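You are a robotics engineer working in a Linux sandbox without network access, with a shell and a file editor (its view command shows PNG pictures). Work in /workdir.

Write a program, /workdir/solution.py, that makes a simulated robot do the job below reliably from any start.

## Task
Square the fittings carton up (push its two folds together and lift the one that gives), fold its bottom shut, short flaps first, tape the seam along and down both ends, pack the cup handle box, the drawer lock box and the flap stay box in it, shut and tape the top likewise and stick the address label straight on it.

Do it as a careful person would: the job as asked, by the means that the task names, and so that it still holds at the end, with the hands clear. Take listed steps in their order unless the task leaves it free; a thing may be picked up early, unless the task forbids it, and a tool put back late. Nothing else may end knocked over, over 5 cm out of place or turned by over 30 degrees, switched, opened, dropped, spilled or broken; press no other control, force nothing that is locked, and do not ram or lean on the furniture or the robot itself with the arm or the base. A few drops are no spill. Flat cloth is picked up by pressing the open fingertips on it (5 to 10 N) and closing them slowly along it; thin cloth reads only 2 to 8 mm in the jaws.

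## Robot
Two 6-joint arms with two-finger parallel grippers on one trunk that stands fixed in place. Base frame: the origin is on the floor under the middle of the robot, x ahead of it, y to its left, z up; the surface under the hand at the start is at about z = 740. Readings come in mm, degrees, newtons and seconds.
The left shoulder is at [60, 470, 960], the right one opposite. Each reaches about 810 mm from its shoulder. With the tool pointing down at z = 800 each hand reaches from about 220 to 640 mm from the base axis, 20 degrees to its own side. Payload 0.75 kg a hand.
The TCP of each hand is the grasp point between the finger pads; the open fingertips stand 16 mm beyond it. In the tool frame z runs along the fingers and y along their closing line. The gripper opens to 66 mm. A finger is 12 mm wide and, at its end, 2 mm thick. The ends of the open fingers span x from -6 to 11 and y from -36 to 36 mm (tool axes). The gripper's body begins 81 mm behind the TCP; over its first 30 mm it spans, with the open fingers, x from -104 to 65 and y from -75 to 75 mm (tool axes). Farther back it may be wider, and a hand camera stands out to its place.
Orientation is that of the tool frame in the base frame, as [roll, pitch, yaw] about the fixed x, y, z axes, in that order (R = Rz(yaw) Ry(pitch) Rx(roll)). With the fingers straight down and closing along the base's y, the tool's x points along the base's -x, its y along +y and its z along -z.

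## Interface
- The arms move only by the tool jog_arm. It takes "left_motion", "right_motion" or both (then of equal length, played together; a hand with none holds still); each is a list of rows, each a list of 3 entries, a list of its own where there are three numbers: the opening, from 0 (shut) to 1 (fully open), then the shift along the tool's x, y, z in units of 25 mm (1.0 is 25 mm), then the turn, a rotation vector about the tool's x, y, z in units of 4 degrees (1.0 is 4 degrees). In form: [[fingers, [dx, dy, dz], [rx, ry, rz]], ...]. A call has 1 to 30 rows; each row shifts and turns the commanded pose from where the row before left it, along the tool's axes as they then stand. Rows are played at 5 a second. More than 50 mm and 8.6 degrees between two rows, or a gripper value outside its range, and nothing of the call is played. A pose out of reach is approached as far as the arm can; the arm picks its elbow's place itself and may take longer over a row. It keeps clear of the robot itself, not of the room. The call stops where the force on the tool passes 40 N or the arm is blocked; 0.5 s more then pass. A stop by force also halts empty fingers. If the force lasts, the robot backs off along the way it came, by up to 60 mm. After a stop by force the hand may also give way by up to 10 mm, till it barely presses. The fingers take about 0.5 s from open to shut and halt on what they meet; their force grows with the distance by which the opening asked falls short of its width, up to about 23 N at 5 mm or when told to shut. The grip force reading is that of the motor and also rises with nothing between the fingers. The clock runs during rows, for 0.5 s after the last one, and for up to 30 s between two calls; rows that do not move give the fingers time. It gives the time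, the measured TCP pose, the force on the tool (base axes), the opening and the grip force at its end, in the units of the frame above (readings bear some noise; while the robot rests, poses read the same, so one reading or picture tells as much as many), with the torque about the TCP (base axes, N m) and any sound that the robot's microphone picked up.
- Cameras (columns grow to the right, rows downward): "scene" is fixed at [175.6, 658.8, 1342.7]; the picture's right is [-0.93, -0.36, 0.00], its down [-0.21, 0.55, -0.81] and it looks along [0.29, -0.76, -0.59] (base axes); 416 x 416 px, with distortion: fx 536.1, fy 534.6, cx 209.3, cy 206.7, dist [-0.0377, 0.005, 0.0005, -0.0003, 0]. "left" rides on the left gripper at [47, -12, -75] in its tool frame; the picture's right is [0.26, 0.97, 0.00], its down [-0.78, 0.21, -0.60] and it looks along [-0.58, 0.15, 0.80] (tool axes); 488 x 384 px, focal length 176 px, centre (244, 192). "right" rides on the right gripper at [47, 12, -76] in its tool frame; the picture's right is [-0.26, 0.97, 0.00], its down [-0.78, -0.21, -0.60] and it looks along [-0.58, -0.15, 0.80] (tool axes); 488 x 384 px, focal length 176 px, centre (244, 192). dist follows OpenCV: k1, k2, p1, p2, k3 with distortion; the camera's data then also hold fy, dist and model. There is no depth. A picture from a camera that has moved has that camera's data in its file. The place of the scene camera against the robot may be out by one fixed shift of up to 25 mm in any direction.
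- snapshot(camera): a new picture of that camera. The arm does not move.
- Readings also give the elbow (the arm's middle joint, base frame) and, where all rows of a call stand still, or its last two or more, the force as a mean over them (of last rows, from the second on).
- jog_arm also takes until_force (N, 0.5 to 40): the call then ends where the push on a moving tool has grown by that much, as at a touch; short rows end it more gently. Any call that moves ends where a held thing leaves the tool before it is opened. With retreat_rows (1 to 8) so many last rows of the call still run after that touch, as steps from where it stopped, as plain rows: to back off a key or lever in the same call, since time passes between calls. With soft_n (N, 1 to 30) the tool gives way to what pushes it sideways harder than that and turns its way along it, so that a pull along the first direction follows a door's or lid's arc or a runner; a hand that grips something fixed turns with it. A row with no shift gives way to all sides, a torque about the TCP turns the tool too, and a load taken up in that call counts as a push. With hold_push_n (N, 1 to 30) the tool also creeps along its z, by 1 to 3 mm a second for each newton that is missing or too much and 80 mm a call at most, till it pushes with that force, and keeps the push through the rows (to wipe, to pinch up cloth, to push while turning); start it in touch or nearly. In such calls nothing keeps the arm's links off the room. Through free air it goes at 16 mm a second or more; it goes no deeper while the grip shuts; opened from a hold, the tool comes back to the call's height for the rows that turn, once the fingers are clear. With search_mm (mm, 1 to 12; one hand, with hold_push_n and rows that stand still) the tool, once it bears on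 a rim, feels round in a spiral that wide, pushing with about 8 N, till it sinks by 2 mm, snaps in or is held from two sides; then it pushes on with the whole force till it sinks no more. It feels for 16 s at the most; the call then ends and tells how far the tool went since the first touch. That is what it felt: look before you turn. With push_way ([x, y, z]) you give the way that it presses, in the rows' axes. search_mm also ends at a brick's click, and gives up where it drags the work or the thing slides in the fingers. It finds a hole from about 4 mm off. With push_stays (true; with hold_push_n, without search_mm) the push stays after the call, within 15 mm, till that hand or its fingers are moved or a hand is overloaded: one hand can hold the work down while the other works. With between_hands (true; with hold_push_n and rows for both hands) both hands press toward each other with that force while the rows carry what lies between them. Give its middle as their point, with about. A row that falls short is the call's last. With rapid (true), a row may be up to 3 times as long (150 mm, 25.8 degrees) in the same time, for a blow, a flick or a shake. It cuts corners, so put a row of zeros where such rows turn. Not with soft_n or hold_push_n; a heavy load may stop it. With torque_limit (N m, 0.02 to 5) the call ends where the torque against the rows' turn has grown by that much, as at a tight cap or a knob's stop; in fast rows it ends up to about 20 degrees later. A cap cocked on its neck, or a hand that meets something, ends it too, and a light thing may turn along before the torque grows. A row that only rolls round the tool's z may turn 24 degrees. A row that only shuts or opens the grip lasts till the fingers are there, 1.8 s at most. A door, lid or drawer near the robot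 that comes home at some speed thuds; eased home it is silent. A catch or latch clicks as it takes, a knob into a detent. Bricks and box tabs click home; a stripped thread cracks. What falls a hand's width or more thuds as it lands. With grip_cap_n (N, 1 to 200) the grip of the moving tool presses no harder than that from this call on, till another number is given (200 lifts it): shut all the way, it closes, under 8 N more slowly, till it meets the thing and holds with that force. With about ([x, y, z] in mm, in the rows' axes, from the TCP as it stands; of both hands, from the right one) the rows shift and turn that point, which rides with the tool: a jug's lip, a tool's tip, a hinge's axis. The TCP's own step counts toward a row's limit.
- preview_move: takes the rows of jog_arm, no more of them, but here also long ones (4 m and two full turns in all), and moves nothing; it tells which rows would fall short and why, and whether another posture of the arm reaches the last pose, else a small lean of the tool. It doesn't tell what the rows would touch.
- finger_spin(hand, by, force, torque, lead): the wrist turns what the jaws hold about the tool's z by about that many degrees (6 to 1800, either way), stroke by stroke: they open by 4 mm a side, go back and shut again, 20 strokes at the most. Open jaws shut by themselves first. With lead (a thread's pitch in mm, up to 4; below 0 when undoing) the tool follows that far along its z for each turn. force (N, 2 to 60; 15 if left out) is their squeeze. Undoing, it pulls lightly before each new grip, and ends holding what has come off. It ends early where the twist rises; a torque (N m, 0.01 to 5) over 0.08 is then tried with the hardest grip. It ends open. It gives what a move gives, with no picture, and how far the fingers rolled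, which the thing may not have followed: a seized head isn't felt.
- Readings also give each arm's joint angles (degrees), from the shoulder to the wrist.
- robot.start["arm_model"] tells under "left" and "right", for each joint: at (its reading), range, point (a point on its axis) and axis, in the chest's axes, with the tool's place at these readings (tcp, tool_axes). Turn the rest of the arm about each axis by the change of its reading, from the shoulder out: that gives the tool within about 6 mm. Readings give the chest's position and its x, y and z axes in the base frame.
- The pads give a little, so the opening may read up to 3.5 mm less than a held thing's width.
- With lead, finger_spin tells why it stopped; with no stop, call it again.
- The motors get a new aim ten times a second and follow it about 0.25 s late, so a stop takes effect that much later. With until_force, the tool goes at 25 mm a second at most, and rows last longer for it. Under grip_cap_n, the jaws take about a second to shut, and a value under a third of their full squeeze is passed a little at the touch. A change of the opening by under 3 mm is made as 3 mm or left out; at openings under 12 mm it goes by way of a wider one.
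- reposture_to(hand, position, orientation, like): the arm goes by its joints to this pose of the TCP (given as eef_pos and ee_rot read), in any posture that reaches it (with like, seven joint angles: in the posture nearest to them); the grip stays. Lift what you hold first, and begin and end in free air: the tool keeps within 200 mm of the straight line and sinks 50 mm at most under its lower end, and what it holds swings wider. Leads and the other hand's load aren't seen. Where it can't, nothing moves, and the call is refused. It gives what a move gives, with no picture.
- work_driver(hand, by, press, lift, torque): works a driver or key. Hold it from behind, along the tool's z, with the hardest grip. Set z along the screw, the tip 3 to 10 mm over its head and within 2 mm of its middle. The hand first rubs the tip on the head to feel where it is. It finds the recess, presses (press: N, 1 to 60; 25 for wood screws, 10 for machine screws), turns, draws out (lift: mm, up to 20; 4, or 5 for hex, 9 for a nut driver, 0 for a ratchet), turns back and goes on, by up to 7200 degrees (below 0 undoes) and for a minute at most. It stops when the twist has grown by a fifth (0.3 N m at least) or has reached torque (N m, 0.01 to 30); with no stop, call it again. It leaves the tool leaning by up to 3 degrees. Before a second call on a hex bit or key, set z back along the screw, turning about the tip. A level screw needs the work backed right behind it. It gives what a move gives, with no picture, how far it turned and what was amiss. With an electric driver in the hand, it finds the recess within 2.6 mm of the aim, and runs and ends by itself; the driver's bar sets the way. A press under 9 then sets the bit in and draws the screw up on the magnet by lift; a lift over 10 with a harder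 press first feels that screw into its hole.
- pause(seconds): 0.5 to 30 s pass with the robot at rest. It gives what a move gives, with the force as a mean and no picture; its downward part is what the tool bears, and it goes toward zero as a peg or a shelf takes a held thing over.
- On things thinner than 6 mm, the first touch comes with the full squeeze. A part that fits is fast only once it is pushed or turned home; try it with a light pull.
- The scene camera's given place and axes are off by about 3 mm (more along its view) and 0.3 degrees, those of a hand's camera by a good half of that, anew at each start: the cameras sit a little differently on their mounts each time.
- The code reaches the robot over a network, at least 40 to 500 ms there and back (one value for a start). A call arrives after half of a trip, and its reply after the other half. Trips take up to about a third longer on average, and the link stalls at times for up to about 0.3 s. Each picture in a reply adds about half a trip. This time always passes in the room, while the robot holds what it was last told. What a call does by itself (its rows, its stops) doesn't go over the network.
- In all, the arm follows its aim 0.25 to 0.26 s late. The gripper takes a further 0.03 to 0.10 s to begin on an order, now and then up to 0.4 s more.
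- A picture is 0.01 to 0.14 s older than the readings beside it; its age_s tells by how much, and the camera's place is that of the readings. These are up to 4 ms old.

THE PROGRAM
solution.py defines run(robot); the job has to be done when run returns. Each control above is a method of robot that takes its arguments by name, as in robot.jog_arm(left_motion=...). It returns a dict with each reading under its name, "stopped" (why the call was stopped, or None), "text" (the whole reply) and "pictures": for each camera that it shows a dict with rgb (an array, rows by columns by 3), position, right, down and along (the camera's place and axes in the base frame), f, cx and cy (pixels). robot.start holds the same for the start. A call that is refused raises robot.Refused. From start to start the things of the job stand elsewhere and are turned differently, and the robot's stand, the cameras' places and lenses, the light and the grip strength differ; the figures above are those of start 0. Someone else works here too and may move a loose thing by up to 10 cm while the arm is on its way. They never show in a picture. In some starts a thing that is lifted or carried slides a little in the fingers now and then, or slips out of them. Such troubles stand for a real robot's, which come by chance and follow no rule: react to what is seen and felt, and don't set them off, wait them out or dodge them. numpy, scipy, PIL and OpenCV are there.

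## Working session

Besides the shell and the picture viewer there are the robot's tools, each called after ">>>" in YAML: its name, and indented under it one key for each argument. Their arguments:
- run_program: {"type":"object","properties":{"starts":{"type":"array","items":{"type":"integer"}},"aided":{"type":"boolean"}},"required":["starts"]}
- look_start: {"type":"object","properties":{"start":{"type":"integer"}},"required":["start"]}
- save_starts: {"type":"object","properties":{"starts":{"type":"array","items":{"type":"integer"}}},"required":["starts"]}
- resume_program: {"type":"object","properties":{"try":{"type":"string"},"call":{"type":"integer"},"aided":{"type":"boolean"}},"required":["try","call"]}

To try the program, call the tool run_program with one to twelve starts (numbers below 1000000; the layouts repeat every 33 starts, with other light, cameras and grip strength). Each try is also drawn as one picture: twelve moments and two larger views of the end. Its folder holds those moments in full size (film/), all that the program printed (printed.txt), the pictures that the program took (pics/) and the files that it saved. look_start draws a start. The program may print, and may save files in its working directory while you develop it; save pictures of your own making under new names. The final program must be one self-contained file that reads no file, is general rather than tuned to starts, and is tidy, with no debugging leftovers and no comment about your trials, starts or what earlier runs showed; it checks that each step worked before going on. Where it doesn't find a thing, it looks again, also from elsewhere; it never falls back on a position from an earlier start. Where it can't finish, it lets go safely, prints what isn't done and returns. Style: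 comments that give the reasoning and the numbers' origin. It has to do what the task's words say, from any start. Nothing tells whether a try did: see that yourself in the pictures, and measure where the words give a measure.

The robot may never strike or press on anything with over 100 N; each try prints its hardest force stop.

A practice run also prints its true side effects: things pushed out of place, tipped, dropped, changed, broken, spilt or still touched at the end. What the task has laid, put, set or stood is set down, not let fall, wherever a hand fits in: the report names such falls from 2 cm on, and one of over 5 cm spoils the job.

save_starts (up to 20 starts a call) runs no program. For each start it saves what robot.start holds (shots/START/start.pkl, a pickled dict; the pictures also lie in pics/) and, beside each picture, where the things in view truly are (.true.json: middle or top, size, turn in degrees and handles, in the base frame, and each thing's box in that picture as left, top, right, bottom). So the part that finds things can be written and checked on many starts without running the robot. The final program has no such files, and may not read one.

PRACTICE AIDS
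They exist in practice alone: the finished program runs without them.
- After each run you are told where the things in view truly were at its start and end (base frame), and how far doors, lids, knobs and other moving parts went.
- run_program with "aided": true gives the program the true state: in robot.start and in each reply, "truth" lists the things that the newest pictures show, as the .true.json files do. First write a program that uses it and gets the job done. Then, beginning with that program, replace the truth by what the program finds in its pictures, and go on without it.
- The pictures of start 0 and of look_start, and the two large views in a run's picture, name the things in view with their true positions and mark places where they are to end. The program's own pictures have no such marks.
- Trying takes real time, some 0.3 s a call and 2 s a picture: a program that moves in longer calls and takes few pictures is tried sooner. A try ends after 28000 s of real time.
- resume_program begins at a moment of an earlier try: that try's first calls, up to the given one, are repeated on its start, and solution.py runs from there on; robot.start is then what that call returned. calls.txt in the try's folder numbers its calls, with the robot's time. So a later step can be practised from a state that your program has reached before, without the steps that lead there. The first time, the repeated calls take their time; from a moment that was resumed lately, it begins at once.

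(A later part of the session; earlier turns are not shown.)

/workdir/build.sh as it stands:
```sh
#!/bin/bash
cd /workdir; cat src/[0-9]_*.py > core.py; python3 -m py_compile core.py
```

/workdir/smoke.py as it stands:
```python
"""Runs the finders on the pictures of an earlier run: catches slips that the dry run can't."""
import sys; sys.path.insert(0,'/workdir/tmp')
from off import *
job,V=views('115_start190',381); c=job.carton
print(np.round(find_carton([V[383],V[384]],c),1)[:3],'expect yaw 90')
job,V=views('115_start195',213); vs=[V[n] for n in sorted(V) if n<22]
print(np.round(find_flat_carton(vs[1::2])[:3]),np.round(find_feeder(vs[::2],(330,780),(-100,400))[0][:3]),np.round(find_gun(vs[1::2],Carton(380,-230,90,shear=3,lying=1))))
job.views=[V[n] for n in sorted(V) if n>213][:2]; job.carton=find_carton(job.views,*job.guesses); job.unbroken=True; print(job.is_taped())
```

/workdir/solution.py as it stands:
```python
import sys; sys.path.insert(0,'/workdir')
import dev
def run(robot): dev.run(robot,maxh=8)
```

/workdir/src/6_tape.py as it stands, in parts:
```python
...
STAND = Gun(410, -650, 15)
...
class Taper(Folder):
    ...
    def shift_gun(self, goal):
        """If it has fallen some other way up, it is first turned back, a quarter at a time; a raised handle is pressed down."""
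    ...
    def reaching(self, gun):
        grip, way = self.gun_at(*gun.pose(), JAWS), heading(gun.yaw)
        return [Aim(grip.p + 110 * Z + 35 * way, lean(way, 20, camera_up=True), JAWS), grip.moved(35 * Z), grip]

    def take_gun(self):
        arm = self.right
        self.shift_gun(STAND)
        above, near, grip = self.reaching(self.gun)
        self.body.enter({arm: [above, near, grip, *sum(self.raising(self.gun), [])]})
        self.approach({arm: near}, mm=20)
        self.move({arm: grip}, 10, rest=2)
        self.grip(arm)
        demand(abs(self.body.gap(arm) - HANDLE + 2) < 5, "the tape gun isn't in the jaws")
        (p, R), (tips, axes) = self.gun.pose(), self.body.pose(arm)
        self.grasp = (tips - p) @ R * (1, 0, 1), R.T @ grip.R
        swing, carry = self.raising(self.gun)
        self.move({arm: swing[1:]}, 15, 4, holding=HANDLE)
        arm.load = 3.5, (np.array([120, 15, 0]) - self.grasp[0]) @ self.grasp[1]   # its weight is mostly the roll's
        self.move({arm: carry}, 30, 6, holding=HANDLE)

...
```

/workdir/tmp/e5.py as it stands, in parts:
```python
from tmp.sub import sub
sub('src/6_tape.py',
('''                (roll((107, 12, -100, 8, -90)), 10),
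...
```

```bash
cd /workdir && cat > tmp/e7.py <<'E'
from tmp.sub import sub
sub('src/6_tape.py',
('''        arm = self.right
        self.shift_gun(STAND)
        above, near, grip = self.reaching(self.gun)
''','''        arm, home = self.right, self.gun_home or self.gun
        self.shift_gun(STAND._replace(y=min(STAND.y, home.y + 30)))   # if it lay farther out, the leaflet may stand at its head
        above, near, grip = self.reaching(self.gun)
'''))
E
python3 -m tmp.e7; ./build.sh; for l in 31 19; do python3 dry2.py $l 2>&1 | tail -3 | cut -c1-200; done; sed -n '1,/^class Match/p' src/2_sight.py; sed -n '1,59p' src/3_things.py
```

```text
31 ok {'t': 1141, 'calls': 425, 'pics': 138, 'rep': 21} cpu 50
19 ok {'t': 1077, 'calls': 400, 'pics': 131, 'rep': 15} cpu 10
   !! prepare: right hits gun  @[ 460. -598.  748.]


# ---------------------------------------------------------------- pictures

# Hue, its tolerance in degrees, and the saturation at a thing's edge: about half of its own.
TINTS = {"card": (32, 14, 0.17), "tape": (29, 10, 0.45), "red": (3, 12, 0.22),
         "green": (134, 24, 0.17), "blue": (220, 20, 0.17)}


class View:
    """A picture from a hand's camera, with the camera's true place."""

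    def __init__(self, picture, arm, body):
        self.rgb, self.arm, self.readings = np.asarray(picture["rgb"]), arm, body.joints(arm)
        U, _, V = np.linalg.svd(np.column_stack([picture["right"], picture["down"], picture["along"]]))
        self.p, self.R = self.given = np.array(picture["position"], float), U @ V
        self.f, self.centre = picture["f"], np.array([picture["cx"], picture["cy"]]) - 0.5
        # The hand's own fingers, wedges that widen from the tips, hide a part of the picture.
        (p, R), half = body.read(arm), body.gap(arm) / 2
        wedge = np.array([(x, half + y, z) for back, front, thick, z in ((-4, 9, 3, 17), (-11, 30, 30, -55), (-10, 20, 60, -80))
                          for x in (back, front) for y in (0, thick)])
        self.clear = grown(self.outline([p + wedge * (1, side, 1) @ R.T for side in (1, -1)]), 2) == 0
        self.p, self.R = self.seat(arm.offset, arm.mount)
        # Table and walls are nearly white and fill most of the picture: they give the colour cast.
        lit = self.rgb[::3, ::3].reshape(-1, 3).astype(np.float32)
        lit = np.log(lit[(lit.max(1) < 250) & (lit.min(1) > 60)])
        casts = lit - lit.mean(1, keepdims=True)
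        if arm.cast is None:   # they are brighter in their weakest colour than anything else
            arm.cast = np.median(casts[lit.min(1) > np.percentile(lit.min(1), 70)], 0)
        for reach in (0.12, 0.06, 0.04):
            near = casts[np.abs(casts - arm.cast).max(1) < reach]
            if len(near) > 1500:
                arm.cast = np.median(near, 0)
        balanced = cv2.GaussianBlur(self.rgb / np.exp(arm.cast) / 255, (0, 0), 0.6).astype(np.float32)
        self.hue, saturation, value = cv2.split(cv2.cvtColor(balanced, cv2.COLOR_RGB2HSV))
        self.light = value / np.percentile(value, 85)
        self.saturation = saturation * self.light / (self.light + 0.08)   # the dark is too noisy to have a colour

    def seat(self, offset, mount):
        p, R = corrected(self.arm, self.readings, offset, *self.given)
        return p + R @ mount[:3], R @ rotation(mount[3:])

    def rays(self, pixels):
        """Lines of sight in the camera's axes."""
        return np.column_stack([(pixels - self.centre) / self.f, np.ones(len(pixels))])

    def pixels(self, points):
        seen = (points - self.p) @ self.R
        return seen[..., :2] / np.maximum(seen[..., 2:], 4) * self.f + self.centre

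    def sample(self, layer, points):
        """A layer's values at a grid of points; nought where the camera doesn't see them."""
        return cv2.remap((layer * self.clear).astype(np.float32), self.pixels(points).astype(np.float32), None, cv2.INTER_LINEAR)

    def outline(self, parts, covers=()):
        """The pixels that show one of these convex parts and none of the covers."""
        canvas = np.zeros(self.rgb.shape[:2], np.uint8)
        for value, bodies in ((1, parts), (0, covers)):
            for corners in bodies:
                cv2.fillConvexPoly(canvas, cv2.convexHull((self.pixels(corners) * 16).astype(np.int32)), value, shift=4)
        return canvas

    def tint(self, name):
        """From -1 to 1: whether a pixel has this colour."""
        hue, tolerance, edge = TINTS[name]
        fitting = np.clip(2 - 1.5 * np.abs(wrap(self.hue - hue)) / tolerance, 0, 1)
        return np.clip((self.saturation * fitting - edge) / 0.08, -1, 1)

    def evidence(self, *names, filled=False, behind=()):
        """What each pixel says for or against a thing of these colours being there. The bare table
        speaks against it; dark or otherwise coloured things hardly do, for they may stand in front."""
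        votes, clear = np.max([self.tint(name) for name in names], 0), self.clear & (grown(self.outline(behind), 3) == 0)
        if filled:   # a box is a coloured frame round white print
            solid = np.zeros(votes.shape, np.uint8)
            for contour in cv2.findContours(grown((votes > 0) & clear, 2), cv2.RETR_EXTERNAL, cv2.CHAIN_APPROX_SIMPLE)[0]:
                cv2.fillConvexPoly(solid, cv2.convexHull(contour), 1)
            votes[grown(1 - solid, 3) == 0] = 1
        bare = (self.light > 0.42) & (self.saturation < 0.3)
        return (np.where((votes < 0) & ~bare, 0.15 * votes, votes) * clear).astype(np.float32)

    def darkness(self):
        votes = np.clip((0.5 - cv2.medianBlur(self.light, 5)) / 0.15, -1, 1)
        return (np.where(self.saturation < 0.3, votes, -0.15) * self.clear).astype(np.float32)


def level_grid(xs, ys, z):
    return np.stack(np.meshgrid(np.arange(*xs, 5.0), np.arange(*ys, 5.0), [z]), -1)[:, :, 0]


def grown(mask, pixels):
    return cv2.dilate(mask.astype(np.uint8), np.ones((2 * pixels + 1,) * 2, np.uint8))


def landmarks(view, tilt):
    """Lines of sight to the marks in a picture, and their looks. The picture is first redrawn for a
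    camera that points down, tipped ahead by `tilt`, so that a surface looks alike from everywhere."""
    side, f = 720, 200
    to_ray = view.R.T @ frame(X * sin(tilt) - Z * cos(tilt), -Y) @ [[1, 0, -side / 2], [0, 1, -side / 2], [0, 0, f]]
    rays = np.dstack([*np.meshgrid(range(side), range(side)), np.ones((side, side))]) @ to_ray.T
    source = (rays[..., :2] / np.maximum(rays[..., 2:], 1) * view.f + view.centre).astype(np.float32)
    grey = cv2.createCLAHE(2.0, (4, 3)).apply(cv2.cvtColor(view.rgb, cv2.COLOR_RGB2GRAY))
    grey = cv2.remap(grey, source, None, cv2.INTER_CUBIC, borderMode=cv2.BORDER_REPLICATE)
    hidden = cv2.remap(view.clear.astype(np.uint8), source, None, cv2.INTER_NEAREST) == 0
    sift = cv2.SIFT_create(2500, contrastThreshold=0.012, enable_precise_upscale=True)
    upright = {spot.pt: cv2.KeyPoint(*spot.pt, spot.size, 0, 0, spot.octave) for spot in sift.detect(grey, 1 - grown(hidden, 4))}
    spots, looks = sift.compute(grey, list(upright.values()))
    rays = np.array([(*spot.pt, 1) for spot in spots]) @ to_ray.T
    return rays / np.linalg.norm(rays, axis=1, keepdims=True), np.sqrt(looks / looks.sum(1, keepdims=True))


def calibrate(arms, views):
    """Finds each joint's zero and each camera's seat: with the right ones, all lines of sight to the
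    same mark meet in a point. Gives the number of marks that both cameras have seen."""
    rays, owner, links = [], [], []
    for tilt in (0, 55):   # square on to the table, and to the leaflet
        found = []
        for number, view in enumerate(views):
            sights, looks = landmarks(view, tilt)
            found.append((len(rays), looks))
            rays += list(sights)
            owner += [number] * len(sights)
        for (first, a), (second, b) in combinations(found, 2):
            unlike = np.sqrt(np.maximum(2 - 2 * a @ b.T, 0))
            best, two = unlike.argmin(1), np.partition(unlike, 1, axis=1)
            sure = np.flatnonzero((two[:, 0] < 0.8 * two[:, 1]) & (unlike.argmin(0)[best] == np.arange(len(a))))
            links += zip(first + sure, second + best[sure])
    rays, owner, links = np.array(rays), np.array(owner), np.array(links)
    # What to expect: degrees for the six joints, then mm and degrees for the camera's seat.
    spread = np.array([[1, 0.3, 0.3, 2.2, 2, 3], [1.3, 1.3, 1.8, 0.18, 0.18, 0.18]])

    def misses(x, sights, mark):
        """By how many pixels each line of sight misses its mark."""
        errors = dict(zip(arms, x.reshape(2, 2, 6) * spread))
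        p, R = (np.array(part)[owner[sights]] for part in zip(*(view.seat(*errors[view.arm]) for view in views)))
        way, gather = np.einsum("nij,nj->ni", R, rays[sights]), csr_matrix((np.ones(len(mark)), (mark, np.arange(len(mark)))))
        across, far = np.eye(3) - way[:, :, None] * way[:, None], np.ones(len(mark))
        for _ in range(2):   # the second time, the nearer cameras count for more
            weighted = across / far[:, None, None] ** 2
            A = (gather @ weighted.reshape(-1, 9)).reshape(-1, 3, 3) + 1e-14 * np.eye(3)
            places = np.linalg.solve(A, (gather @ np.einsum("nij,nj->ni", weighted, p))[..., None])[mark, :, 0]
            far = np.maximum(np.sum((places - p) * way, 1), 30)
        return np.cross(way, places - p) * (views[0].f / far[:, None]), far

    def settle(x, sights, mark, scales):
        for scale in scales:   # wrong matches count less and less
            miss, far = misses(x, sights, mark)
            J = np.column_stack([(misses(x + step, sights, mark)[0] - miss).ravel() / 0.01 for step in 0.01 * np.eye(24)])
            badness = np.bincount(mark, np.sum(miss ** 2, 1) + 1e4 * ((far < 60) | (far > 1500))) / np.bincount(mark)
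            weight = np.repeat((1.5 * scale * (1 + badness[mark] / scale ** 2)) ** -2, 3)
            x = x - np.linalg.solve(J.T @ (J * weight[:, None]) + np.eye(24), J.T @ (weight * miss.ravel()) + x)
        return x, badness < 0.6

    # Pairs first. Joined up over many pictures, the good ones also tell how far off each mark is.
    x, good = settle(np.zeros(24), links.ravel(), np.repeat(np.arange(len(links)), 2), (8, 8, 4, 4, 2, 1, 1, 0.5))
    sights = np.unique(links[good])
    groups = connected_components(csr_matrix((np.ones(good.sum()), links[good].T), (len(rays),) * 2))[1]
    mark = np.unique(groups[sights], return_inverse=True)[1]
    x, good = settle(x, sights, mark, (3, 2, 1, 1, 0.6, 0.6, 0.6))
    for arm, (offset, mount) in zip(arms, x.reshape(2, 2, 6) * spread):
        arm.offset, arm.mount = offset, mount
    for view in views:
        view.p, view.R = view.seat(view.arm.offset, view.arm.mount)
    sides = np.bincount(mark, [views[number].arm.side for number in owner[sights]])
    return int(np.sum(good & (np.abs(sides) < np.bincount(mark))))


class Match:


# ---------------------------------------------------------------- the things and their shapes

CORNERS = np.array(list(product((-0.5, 0.5), repeat=3)))
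RIM = np.array([(a, b, 0) for side in (-0.5, 0.5) for share in np.linspace(-0.5, 0.5, 9) for a, b in ((side, share), (share, side))])
RING = np.array([(cos(a), sin(a), z) for a in range(0, 360, 15) for z in (-0.5, 0.5)])
BOXES = {"red": (90, 45, 35), "blue": (85, 52, 40), "green": (100, 55, 42)}   # in the order of packing
BOX_NAMES = {"blue": "drawer lock box", "red": "flap stay box", "green": "cup handle box"}


def placed(parts, p, R):
    return [p + corners @ R.T for corners in parts]


class Block(NamedTuple):
    """A cuboid that stands on the table, its length along the yaw."""
    x: float
    y: float
    yaw: float
    length: float
    width: float
    height: float

    def at(self, along=0.0, across=0.0, z=TABLE):
        return point(self, z) + heading(self.yaw) * along + heading(self.yaw + 90) * across

    def corners(self):
        return self.at(z=TABLE + self.height / 2) + CORNERS * self[3:] @ turn(Z, self.yaw).T

    def rim(self):
        """Points round its foot."""
        return self.at() + RIM * self[3:] @ turn(Z, self.yaw).T

    def distance(self, points):
        beyond = np.abs((points - self.at(z=TABLE + self.height / 2)) @ turn(Z, self.yaw)) - np.divide(self[3:], 2)
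        return float(np.linalg.norm(np.maximum(beyond, 0), axis=-1).min())

    def apart(self, other):
        return min(self.distance(other.rim()), other.distance(self.rim()))


# Points on the outside of a hand, from the fingertips: a finger's wedge, with the jaws shut, and the rest.
FINGER = np.array([(x * (8 + 0.35 * back), 3 + 0.4 * back, -back) for back in range(0, 73, 8) for x in (-1, 0, 1)])
HAND = np.array([*product((-15, 14, 43), range(-75, 76, 25), (-97, -120)),     # the fingers' rail
                 *product([65], (-25, 25), [-97]),                             # the camera
                 *product((-104, -70, -35), (-22, 22), (-116, -156)),          # the housing opposite it
                 *product((-30, 30), (-30, 30), (-140, -180, -220, -245))])    # the wrist


def hand(aims):
    return np.concatenate([aim.p + points @ aim.R.T for aim in aims
                           for finger in [FINGER + Y * aim.gap / 2] for points in (finger, finger * (1, -1, 1), HAND)])


# The carton's walls are 220 and 150 long and 101 high; the flaps are 76 deep and the board 3 thick.
LONG, SHORT, FLAP = 220.0, 150.0, 76.0
HINGE_LONG, HINGE_SHORT = 50.5, 47.0   # from the walls' middle
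STRAIGHT, SHUT = (0, 0, 0), (90, 90, 90)
```

```bash
cd /workdir && ./build.sh && python3 smoke.py 2>&1 | tail -5 && python3 dry2.py 30 2>&1 | tail -5; wc -l core.py; ls
```

```text
[363.5  -0.8  89.5] expect yaw 90
[ 380. -230.   90.] [531. 140.   0.] [ 313. -598.    9.    0.]
True
30 ok {'t': 1018, 'calls': 376, 'pics': 121, 'rep': 16} cpu 9
   !! prepare: right hits gun  @[ 375. -584.  748.]
2137 core.py
__pycache__
build.sh
core.py
dev.py
dry.py
dry2.py
dryall.sh
dryx.py
exp.py
fresh.py
last.sh
lg.sh
lib.py
log.txt
lz.sh
mont.py
pics
rs.sh
runs
shots
sl.sh
sm.sh
smoke.py
solution.py
src
start0
tl.sh
tmp
vis.py
```

```bash
cd /workdir && cp core.py solution.py && cp core.py tmp/cand_A.py && grep -n "truth\|open(\|import " solution.py | head -30
```

```text
12:from contextlib import suppress
13:from functools import cache, partial
14:from itertools import combinations, islice, product
15:from typing import NamedTuple
17:import cv2
18:import numpy as np
19:from scipy.optimize import minimize
20:from scipy.sparse import csr_matrix
21:from scipy.sparse.csgraph import connected_components
22:from scipy.spatial.transform import Rotation
```

>>> run_program:
  starts: [206,207,208,209,210,211,212,213,229,250]

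```text
start 206: the program ran to its end; ended at 1488 s after 789 calls; force stops 2, the hardest at 40 N; side effects: none; picture: runs/118_start206/film.png
truly, at the start (base frame, mm): fittings carton middle [465.0, -109.0, 742.0], turned -81.0 degrees; cup handle box middle [361.0, 233.0, 761.0], turned 177.0 degrees; fittings carton inside top [420.0, -116.0, 818.0], turned -81.0 degrees; drawer lock box middle [307.0, 97.0, 760.0], turned 126.0 degrees; flap stay box middle [446.0, 141.0, 757.0], turned -24.0 degrees; address label middle [549.0, 184.0, 815.0], turned -91.0 degrees; fittings carton left bottom flap middle [375.0, -88.0, 748.0], turned to 0.0 degrees (shut 90.0, open 0.0); fittings carton front bottom flap middle [377.0, -123.0, 742.0], turned to 0.0 degrees (shut 90.0, open 0.0); fittings carton left wall middle [459.0, -75.0, 748.0], turned to 2.0 degrees (shut 90.0, open 0.0); fittings carton back bottom flap middle [400.0, -271.0, 751.0], turned to 0.0 degrees (shut 90.0, open 0.0); label feeder middle [575.0, 183.0, 777.0], turned -91.0 degrees; fittings carton back wall middle [488.0, -258.0, 751.0], turned to 178.0 degrees (shut 90.0, open 0.0); fittings carton right bottom flap middle [409.0, -305.0, 744.0], turned to -0.0 degrees (shut 90.0, open 0.0); fittings carton left top flap middle [543.0, -62.0, 748.0], turned to 0.0 degrees (shut 90.0, open 0.0); fittings carton front top flap middle [552.0, -96.0, 742.0], turned to 0.0 degrees (shut 90.0, open 0.0); fittings carton right wall middle [493.0, -292.0, 744.0], turned to 2.0 degrees (shut 90.0, open 0.0)
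truly, at the end (base frame, mm): fittings carton middle [414.0, -66.0, 792.0], turned -43.0 degrees; address label middle [379.0, -90.0, 845.0], turned -131.0 degrees; fittings carton back top flap middle [340.0, -155.0, 843.0], turned to 90.0 degrees (shut 90.0, open 0.0); fittings carton right top flap middle [418.0, -176.0, 839.0], turned to 90.0 degrees (shut 90.0, open 0.0); fittings carton back wall middle [314.0, -183.0, 792.0], turned to 92.3 degrees (shut 90.0, open 0.0); fittings carton right wall middle [447.0, -201.0, 792.0], turned to 87.7 degrees (shut 90.0, open 0.0); red tape gun middle [529.0, -553.0, 769.0], turned -13.0 degrees; label feeder middle [575.0, 183.0, 777.0], turned -91.0 degrees; fittings carton front top flap middle [388.0, -95.0, 843.0], turned to 90.3 degrees (shut 90.0, open 0.0); fittings carton left top flap middle [311.0, -74.0, 839.0], turned to 90.0 degrees (shut 90.0, open 0.0); fittings carton left wall middle [282.0, -49.0, 792.0], turned to 87.7 degrees (shut 90.0, open 0.0)
truly, parts that move: fittings carton left bottom flap turns from 90 (shut) to 0 (open) degrees: 0 at the start, 0 to 160.6 on the way, 89.7 at the end; fittings carton front bottom flap turns from 90 (shut) to 0 (open) degrees: 0 at the start, -1.8 to 90.4 on the way, 90 at the end; fittings carton left wall turns from 90 (shut) to 0 (open) degrees: 2 at the start, 2 to 135 on the way, 87.7 at the end; fittings carton back bottom flap turns from 90 (shut) to 0 (open) degrees: 0 at the start, -1.5 to 90.4 on the way, 90 at the end; fittings carton back wall turns from 90 (shut) to 0 (open) degrees: 178 at the start, 45 to 178 on the way, 92.3 at the end; fittings carton right bottom flap turns from 90 (shut) to 0 (open) degrees: -0 at the start, -0 to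 160.5 on the way, 89.7 at the end; fittings carton left top flap turns from 90 (shut) to 0 (open) degrees: 0 at the start, 0 to 159.6 on the way, 90 at the end; fittings carton front top flap turns from 90 (shut) to 0 (open) degrees: 0 at the start, -0.9 to 90.3 on the way, 90.3 at the end
park: the flap stay box isn't to be seen
square: stopped in row 22 (right hand): the force on the tool passed its limit at 40 N (the readings are from after the stop); the commanded pose is now the measured one
tape: the thing has left the fingers
tape: row 1 (row 1: the arm can't take that pose from this posture; short by 0.0 mm and 3.0 degrees)

start 207: the program ran to its end; ended at 1390 s after 711 calls; force stops 0; side effects: none; picture: runs/118_start207/film.png
truly, at the start (base frame, mm): cup handle box middle [390.0, 71.0, 761.0], turned 95.0 degrees; fittings carton inside top [465.0, -261.0, 818.0], turned -104.0 degrees; drawer lock box middle [340.0, -53.0, 760.0], turned -121.0 degrees; flap stay box middle [460.0, -72.0, 757.0], turned -169.0 degrees; address label middle [569.0, 120.0, 815.0], turned -75.0 degrees; fittings carton back bottom flap middle [386.0, -396.0, 751.0], turned to 0.0 degrees (shut 90.0, open 0.0); fittings carton back wall middle [473.0, -417.0, 751.0], turned to 178.0 degrees (shut 90.0, open 0.0); fittings carton right bottom flap middle [382.0, -431.0, 744.0], turned to -0.0 degrees (shut 90.0, open 0.0); fittings carton front bottom flap middle [422.0, -251.0, 742.0], turned to 0.0 degrees (shut 90.0, open 0.0); fittings carton back top flap middle [559.0, -439.0, 751.0], turned to 0.0 degrees (shut 90.0, open 0.0); fittings carton left bottom flap middle [434.0, -218.0, 748.0], turned to 0.0 degrees (shut 90.0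, open 0.0); fittings carton right top flap middle [547.0, -472.0, 744.0], turned to -0.0 degrees (shut 90.0, open 0.0); fittings carton left wall middle [516.0, -238.0, 748.0], turned to 2.0 degrees (shut 90.0, open 0.0); red tape gun middle [413.0, -606.0, 769.0], turned 13.0 degrees; fittings carton front top flap middle [594.0, -293.0, 742.0], turned to 0.0 degrees (shut 90.0, open 0.0); fittings carton left top flap middle [599.0, -258.0, 748.0], turned to 0.0 degrees (shut 90.0, open 0.0)
truly, at the end (base frame, mm): fittings carton middle [407.0, -73.0, 792.0], turned -40.0 degrees; address label middle [375.0, -101.0, 846.0], turned -130.0 degrees; red tape gun middle [414.0, -606.0, 769.0], turned 13.0 degrees; fittings carton back top flap middle [335.0, -163.0, 843.0], turned to 90.0 degrees (shut 90.0, open 0.0); fittings carton right top flap middle [415.0, -180.0, 838.0], turned to 91.2 degrees (shut 90.0, open 0.0); fittings carton back wall middle [311.0, -192.0, 792.0], turned to 91.1 degrees (shut 90.0, open 0.0); fittings carton right wall middle [445.0, -204.0, 792.0], turned to 88.9 degrees (shut 90.0, open 0.0); fittings carton front top flap middle [383.0, -102.0, 843.0], turned to 90.3 degrees (shut 90.0, open 0.0); fittings carton left top flap middle [303.0, -85.0, 839.0], turned to 90.6 degrees (shut 90.0, open 0.0); label feeder middle [594.0, 127.0, 777.0], turned -75.0 degrees
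truly, parts that move: fittings carton back bottom flap turns from 90 (shut) to 0 (open) degrees: 0 at the start, 0 to 90.3 on the way, 90 at the end; fittings carton back wall turns from 90 (shut) to 0 (open) degrees: 178 at the start, 45 to 178 on the way, 91.1 at the end; fittings carton right bottom flap turns from 90 (shut) to 0 (open) degrees: -0 at the start, -0 to 159.8 on the way, 89.7 at the end; fittings carton front bottom flap turns from 90 (shut) to 0 (open) degrees: 0 at the start, -2.8 to 90.3 on the way, 90 at the end; fittings carton back top flap turns from 90 (shut) to 0 (open) degrees: 0 at the start, -2.1 to 90.4 on the way, 90 at the end; fittings carton left bottom flap turns from 90 (shut) to 0 (open) degrees: 0 at the start, 0 to 161.8 on the way, 89.7 at the end; fittings carton right top flap turns from 90 (shut) to 0 (open) degrees: -0 at the start, -0.3 to 161.5 on the way, 91.2 at the end; fittings carton left wall turns from 90 (shut) to 0 (open) degrees: 2 at the start, 2 to 135 on the way, 88.9 at the end
tape: the thing has left the fingers
pack: the thing has left the fingers

start 208: the program ran to its end; ended at 2340 s after 1226 calls; force stops 0; side effects: none; picture: runs/118_start208/film.png
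truly, at the start (base frame, mm): fittings carton middle [459.0, -52.0, 742.0], turned -78.0 degrees; cup handle box middle [440.0, 275.0, 761.0], turned -164.0 degrees; fittings carton inside top [416.0, -62.0, 818.0], turned -78.0 degrees; drawer lock box middle [477.0, 159.0, 760.0], turned 131.0 degrees; flap stay box middle [598.0, 137.0, 757.0], turned -45.0 degrees; address label middle [632.0, 284.0, 815.0], turned -55.0 degrees; fittings carton left bottom flap middle [369.0, -36.0, 748.0], turned to 0.0 degrees (shut 90.0, open 0.0); fittings carton front bottom flap middle [372.0, -71.0, 742.0], turned to 0.0 degrees (shut 90.0, open 0.0); fittings carton back bottom flap middle [403.0, -217.0, 751.0], turned to 0.0 degrees (shut 90.0, open 0.0); fittings carton left wall middle [452.0, -18.0, 748.0], turned to 2.0 degrees (shut 90.0, open 0.0); fittings carton right bottom flap middle [415.0, -251.0, 744.0], turned to -0.0 degrees (shut 90.0, open 0.0); fittings carton back wall middle [490.0, -199.0, 751.0], turned to 178.0 degrees (shut 90.0, open 0.0); fittings carton right wall middle [498.0, -233.0, 744.0], turned to 2.0 degrees (shut 90.0, open 0.0); fittings carton left top flap middle [535.0, 0.0, 748.0], turned to 0.0 degrees (shut 90.0, open 0.0); fittings carton front top flap middle [546.0, -34.0, 742.0], turned to 0.0 degrees (shut 90.0, open 0.0); label feeder middle [654.0, 299.0, 777.0], turned -55.0 degrees
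truly, at the end (base frame, mm): fittings carton middle [481.0, 25.0, 792.0], turned -91.0 degrees; drawer lock box middle [359.0, 364.0, 760.0], turned 90.0 degrees; flap stay box middle [684.0, 163.0, 757.0], turned -41.0 degrees; address label middle [632.0, 284.0, 815.0], turned -55.0 degrees; fittings carton left top flap middle [406.0, 135.0, 877.0], turned to 0.0 degrees (shut 90.0, open 0.0); fittings carton left wall middle [406.0, 135.0, 792.0], turned to 87.5 degrees (shut 90.0, open 0.0); fittings carton back top flap middle [328.0, 21.0, 881.0], turned to 0.2 degrees (shut 90.0, open 0.0); red tape gun middle [490.0, -600.0, 769.0], turned 15.0 degrees; fittings carton left bottom flap middle [407.0, 97.0, 746.0], turned to 89.9 degrees (shut 90.0, open 0.0); fittings carton front top flap middle [481.0, 25.0, 881.0], turned to 0.5 degrees (shut 90.0, open 0.0); fittings carton right top flap middle [403.0, -89.0, 877.0], turned to -0.0 degrees (shut 90.0, open 0.0); label feeder middle [654.0, 299.0, 777.0], turned -55.0 degrees; fittings carton right wall middle [403.0, -89.0, 792.0], turned to 87.5 degrees (shut 90.0, open 0.0)
truly, parts that move: fittings carton left bottom flap turns from 90 (shut) to 0 (open) degrees: 0 at the start, 0 to 160.9 on the way, 89.9 at the end; fittings carton front bottom flap turns from 90 (shut) to 0 (open) degrees: 0 at the start, -3 to 90.3 on the way, 90.2 at the end; fittings carton back bottom flap turns from 90 (shut) to 0 (open) degrees: 0 at the start, -1.5 to 90.3 on the way, 90.1 at the end; fittings carton left wall turns from 90 (shut) to 0 (open) degrees: 2 at the start, 2 to 135 on the way, 87.5 at the end; fittings carton right bottom flap turns from 90 (shut) to 0 (open) degrees: -0 at the start, -0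 to 161.1 on the way, 89.9 at the end; fittings carton back wall turns from 90 (shut) to 0 (open) degrees: 178 at the start, 45 to 178 on the way, 92.5 at the end; fittings carton right wall turns from 90 (shut) to 0 (open) degrees: 2 at the start, 2 to 135 on the way, 87.5 at the end; fittings carton left top flap turns from 90 (shut) to 0 (open) degrees: 0 at the start, 0 to 0 on the way, 0 at the end
park: the flap stay box isn't in the jaws
park: the flap stay box can't be got at
park: the flap stay box can't be got at
park: the flap stay box can't be got at
pack: the flap stay box can't be got at
pack: the flap stay box can't be got at
pack: the flap stay box can't be got at
pack: the flap stay box can't be got at
pack: the flap stay box can't be got at
pack: the flap stay box can't be got at
pack: the flap stay box can't be got at
pack: the flap stay box can't be got at
pack: the flap stay box can't be got at
pack: the flap stay box can't be got at
pack: the flap stay box can't be got at
pack: the flap stay box can't be got at
pack: the flap stay box can't be got at
pack: the flap stay box can't be got at
pack: the flap stay box can't be got at
pack: the flap stay box can't be got at
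pack: the flap stay box can't be got at
pack: the flap stay box can't be got at
pack: the flap stay box can't be got at
pack: the flap stay box can't be got at
pack: the flap stay box can't be got at
pack: the flap stay box can't be got at
pack: the flap stay box can't be got at
pack: the flap stay box can't be got at
pack: the flap stay box can't be got at
pack: the flap stay box can't be got at
pack: the flap stay box can't be got at
pack: the flap stay box can't be got at
pack: the flap stay box can't be got at
pack: the flap stay box can't be got at
pack: the flap stay box can't be got at
pack: the flap stay box can't be got at
pack: the flap stay box can't be got at
pack: the flap stay box can't be got at
pack: the flap stay box can't be got at
pack: the flap stay box can't be got at
pack: the flap stay box can't be got at
pack: the flap stay box can't be got at
pack: the flap stay box can't be got at
pack: the flap stay box can't be got at
pack: the flap stay box can't be got at
pack: the flap stay box can't be got at
pack: the flap stay box can't be got at
pack: the flap stay box can't be got at
pack: the flap stay box can't be got at
pack: the flap stay box can't be got at
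pack: the flap stay box can't be got at
Stopped, for too many steps have gone wrong. Not done: packing the flap stay box, packing the drawer lock box, packing the cup handle box, shutting and taping the top, the label.

start 209: the program ran to its end; ended at 1318 s after 753 calls; force stops 0; side effects: none; picture: runs/118_start209/film.png
truly, at the start (base frame, mm): cup handle box middle [418.0, 203.0, 761.0], turned 33.0 degrees; fittings carton inside top [237.0, -48.0, 818.0], turned -72.0 degrees; drawer lock box middle [281.0, 166.0, 760.0], turned -178.0 degrees; flap stay box middle [491.0, 68.0, 757.0], turned -40.0 degrees; address label middle [543.0, 199.0, 815.0], turned -86.0 degrees; fittings carton back wall middle [326.0, -177.0, 751.0], turned to 178.0 degrees (shut 90.0, open 0.0); fittings carton back top flap middle [411.0, -149.0, 751.0], turned to 0.0 degrees (shut 90.0, open 0.0); fittings carton front top flap middle [364.0, -6.0, 742.0], turned to 0.0 degrees (shut 90.0, open 0.0); fittings carton left wall middle [268.0, -1.0, 748.0], turned to 2.0 degrees (shut 90.0, open 0.0); fittings carton left top flap middle [349.0, 26.0, 748.0], turned to 0.0 degrees (shut 90.0, open 0.0); fittings carton back bottom flap middle [242.0, -204.0, 751.0], turned to 0.0 degrees (shut 90.0, open 0.0); fittings carton front bottom flap middle [195.0, -62.0, 742.0], turned to 0.0 degrees (shut 90.0, open 0.0); fittings carton left bottom flap middle [188.0, -27.0, 748.0], turned to 0.0 degrees (shut 90.0, open 0.0); label feeder middle [569.0, 201.0, 777.0], turned -86.0 degrees; leaflet middle [704.0, -101.0, 873.0], turned -98.0 degrees
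truly, at the end (base frame, mm): fittings carton middle [403.0, -69.0, 792.0], turned -39.0 degrees; address label middle [373.0, -99.0, 845.0], turned -128.0 degrees; red tape gun middle [433.0, -502.0, 769.0], turned 31.0 degrees; fittings carton back top flap middle [336.0, -163.0, 843.0], turned to 90.0 degrees (shut 90.0, open 0.0); fittings carton back wall middle [312.0, -193.0, 792.0], turned to 92.6 degrees (shut 90.0, open 0.0); fittings carton right top flap middle [414.0, -178.0, 838.0], turned to 91.2 degrees (shut 90.0, open 0.0); fittings carton right wall middle [445.0, -201.0, 792.0], turned to 87.4 degrees (shut 90.0, open 0.0); label feeder middle [569.0, 201.0, 777.0], turned -86.0 degrees; fittings carton front top flap middle [379.0, -99.0, 843.0], turned to 90.1 degrees (shut 90.0, open 0.0); fittings carton left top flap middle [301.0, -84.0, 839.0], turned to 90.3 degrees (shut 90.0, open 0.0); fittings carton left wall middle [270.0, -61.0, 792.0], turned to 87.4 degrees (shut 90.0, open 0.0)
truly, parts that move: fittings carton back wall turns from 90 (shut) to 0 (open) degrees: 178 at the start, 45 to 178 on the way, 92.6 at the end; fittings carton back top flap turns from 90 (shut) to 0 (open) degrees: 0 at the start, -1.4 to 90.4 on the way, 90 at the end; fittings carton front top flap turns from 90 (shut) to 0 (open) degrees: 0 at the start, 0 to 90.3 on the way, 90.1 at the end; fittings carton left wall turns from 90 (shut) to 0 (open) degrees: 2 at the start, 2 to 135 on the way, 87.4 at the end; fittings carton left top flap turns from 90 (shut) to 0 (open) degrees: 0 at the start, 0 to 160.7 on the way, 90.3 at the end; fittings carton back bottom flap turns from 90 (shut) to 0 (open) degrees: 0 at the start, 0 to 90.4 on the way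, 90 at the end; fittings carton front bottom flap turns from 90 (shut) to 0 (open) degrees: 0 at the start, -2.8 to 90.4 on the way, 90 at the end; fittings carton left bottom flap turns from 90 (shut) to 0 (open) degrees: 0 at the start, 0 to 161 on the way, 89.7 at the end
park: the flap stay box is still in the way
tape: the thing has left the fingers
tape: something is in the hand's way

start 210: the program ran to its end; ended at 1087 s after 628 calls; force stops 0; side effects: none; picture: runs/118_start210/film.png
truly, at the start (base frame, mm): cup handle box middle [552.0, 265.0, 761.0], turned -11.0 degrees; fittings carton inside top [405.0, -156.0, 818.0], turned -116.0 degrees; drawer lock box middle [323.0, 107.0, 760.0], turned 178.0 degrees; flap stay box middle [452.0, 38.0, 757.0], turned 87.0 degrees; address label middle [638.0, 91.0, 815.0], turned -114.0 degrees; fittings carton back wall middle [379.0, -310.0, 751.0], turned to 178.0 degrees (shut 90.0, open 0.0); fittings carton back bottom flap middle [299.0, -271.0, 751.0], turned to 0.0 degrees (shut 90.0, open 0.0); fittings carton right wall middle [364.0, -342.0, 744.0], turned to 2.0 degrees (shut 90.0, open 0.0); fittings carton right bottom flap middle [287.0, -304.0, 744.0], turned to -0.0 degrees (shut 90.0, open 0.0); fittings carton front bottom flap middle [365.0, -137.0, 742.0], turned to 0.0 degrees (shut 90.0, open 0.0); fittings carton left wall middle [461.0, -144.0, 748.0], turned to 2.0 degrees (shut 90.0, open 0.0); fittings carton left bottom flap middle [384.0, -107.0, 748.0], turned to 0.0 degrees (shut 90.0, open 0.0); fittings carton back top flap middle [459.0, -349.0, 751.0], turned to 0.0 degrees (shut 90.0, open 0.0); fittings carton right top flap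 middle [440.0, -379.0, 744.0], turned to -0.0 degrees (shut 90.0, open 0.0); fittings carton front top flap middle [525.0, -215.0, 742.0], turned to 0.0 degrees (shut 90.0, open 0.0); fittings carton left top flap middle [537.0, -182.0, 748.0], turned to 0.0 degrees (shut 90.0, open 0.0)
truly, at the end (base frame, mm): fittings carton middle [407.0, -67.0, 792.0], turned -39.0 degrees; address label middle [375.0, -95.0, 845.0], turned -129.0 degrees; fittings carton back top flap middle [337.0, -159.0, 843.0], turned to 90.1 degrees (shut 90.0, open 0.0); fittings carton right top flap middle [417.0, -174.0, 838.0], turned to 92.1 degrees (shut 90.0, open 0.0); fittings carton back wall middle [313.0, -188.0, 792.0], turned to 91.2 degrees (shut 90.0, open 0.0); red tape gun middle [502.0, -582.0, 769.0], turned 22.0 degrees; fittings carton right wall middle [447.0, -198.0, 792.0], turned to 88.8 degrees (shut 90.0, open 0.0); fittings carton front top flap middle [383.0, -97.0, 843.0], turned to 90.3 degrees (shut 90.0, open 0.0); fittings carton left top flap middle [303.0, -81.0, 838.0], turned to 91.4 degrees (shut 90.0, open 0.0)
truly, parts that move: fittings carton back wall turns from 90 (shut) to 0 (open) degrees: 178 at the start, 45 to 178 on the way, 91.2 at the end; fittings carton back bottom flap turns from 90 (shut) to 0 (open) degrees: 0 at the start, -0.2 to 90.4 on the way, 90 at the end; fittings carton right wall turns from 90 (shut) to 0 (open) degrees: 2 at the start, 2 to 135 on the way, 88.8 at the end; fittings carton right bottom flap turns from 90 (shut) to 0 (open) degrees: -0 at the start, -0 to 162.5 on the way, 89.7 at the end; fittings carton front bottom flap turns from 90 (shut) to 0 (open) degrees: 0 at the start, -3.6 to 90.4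 on the way, 90 at the end; fittings carton left wall turns from 90 (shut) to 0 (open) degrees: 2 at the start, 2 to 135 on the way, 88.8 at the end; fittings carton left bottom flap turns from 90 (shut) to 0 (open) degrees: 0 at the start, 0 to 164.6 on the way, 89.7 at the end; fittings carton back top flap turns from 90 (shut) to 0 (open) degrees: 0 at the start, -1.3 to 90.4 on the way, 90.1 at the end
pack: the drawer lock box isn't in the jaws

start 211: the program ran to its end; ended at 1055 s after 557 calls; force stops 0; side effects: none; picture: runs/118_start211/film.png
truly, at the start (base frame, mm): cup handle box middle [368.0, 249.0, 761.0], turned -22.0 degrees; fittings carton inside top [435.0, -105.0, 818.0], turned -90.0 degrees; drawer lock box middle [342.0, 81.0, 760.0], turned -48.0 degrees; flap stay box middle [510.0, 95.0, 757.0], turned 3.0 degrees; address label middle [605.0, 190.0, 815.0], turned -90.0 degrees; fittings carton left bottom flap middle [395.0, -70.0, 748.0], turned to 0.0 degrees (shut 90.0, open 0.0); fittings carton front bottom flap middle [391.0, -105.0, 742.0], turned to 0.0 degrees (shut 90.0, open 0.0); fittings carton left wall middle [480.0, -70.0, 748.0], turned to 2.0 degrees (shut 90.0, open 0.0); fittings carton back bottom flap middle [391.0, -255.0, 751.0], turned to 0.0 degrees (shut 90.0, open 0.0); label feeder middle [631.0, 190.0, 777.0], turned -90.0 degrees; fittings carton right bottom flap middle [395.0, -290.0, 744.0], turned to -0.0 degrees (shut 90.0, open 0.0); fittings carton left top flap middle [565.0, -70.0, 748.0], turned to 0.0 degrees (shut 90.0, open 0.0); fittings carton back wall middle [480.0, -255.0, 751.0], turned to 178.0 degrees (shut 90.0, open 0.0); fittings carton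 front top flap middle [569.0, -105.0, 742.0], turned to 0.0 degrees (shut 90.0, open 0.0); fittings carton right wall middle [480.0, -290.0, 744.0], turned to 2.0 degrees (shut 90.0, open 0.0)
truly, at the end (base frame, mm): fittings carton middle [404.0, -63.0, 792.0], turned -39.0 degrees; address label middle [377.0, -93.0, 845.0], turned -128.0 degrees; red tape gun middle [504.0, -518.0, 769.0], turned 9.0 degrees; fittings carton back top flap middle [334.0, -155.0, 843.0], turned to 90.0 degrees (shut 90.0, open 0.0); fittings carton right top flap middle [414.0, -171.0, 839.0], turned to 89.9 degrees (shut 90.0, open 0.0); fittings carton back wall middle [310.0, -184.0, 792.0], turned to 91.6 degrees (shut 90.0, open 0.0); fittings carton right wall middle [444.0, -195.0, 792.0], turned to 88.4 degrees (shut 90.0, open 0.0); fittings carton front top flap middle [380.0, -92.0, 843.0], turned to 90.2 degrees (shut 90.0, open 0.0); fittings carton left top flap middle [301.0, -76.0, 838.0], turned to 91.4 degrees (shut 90.0, open 0.0); label feeder middle [631.0, 190.0, 777.0], turned -90.0 degrees; fittings carton left wall middle [271.0, -53.0, 792.0], turned to 88.4 degrees (shut 90.0, open 0.0)
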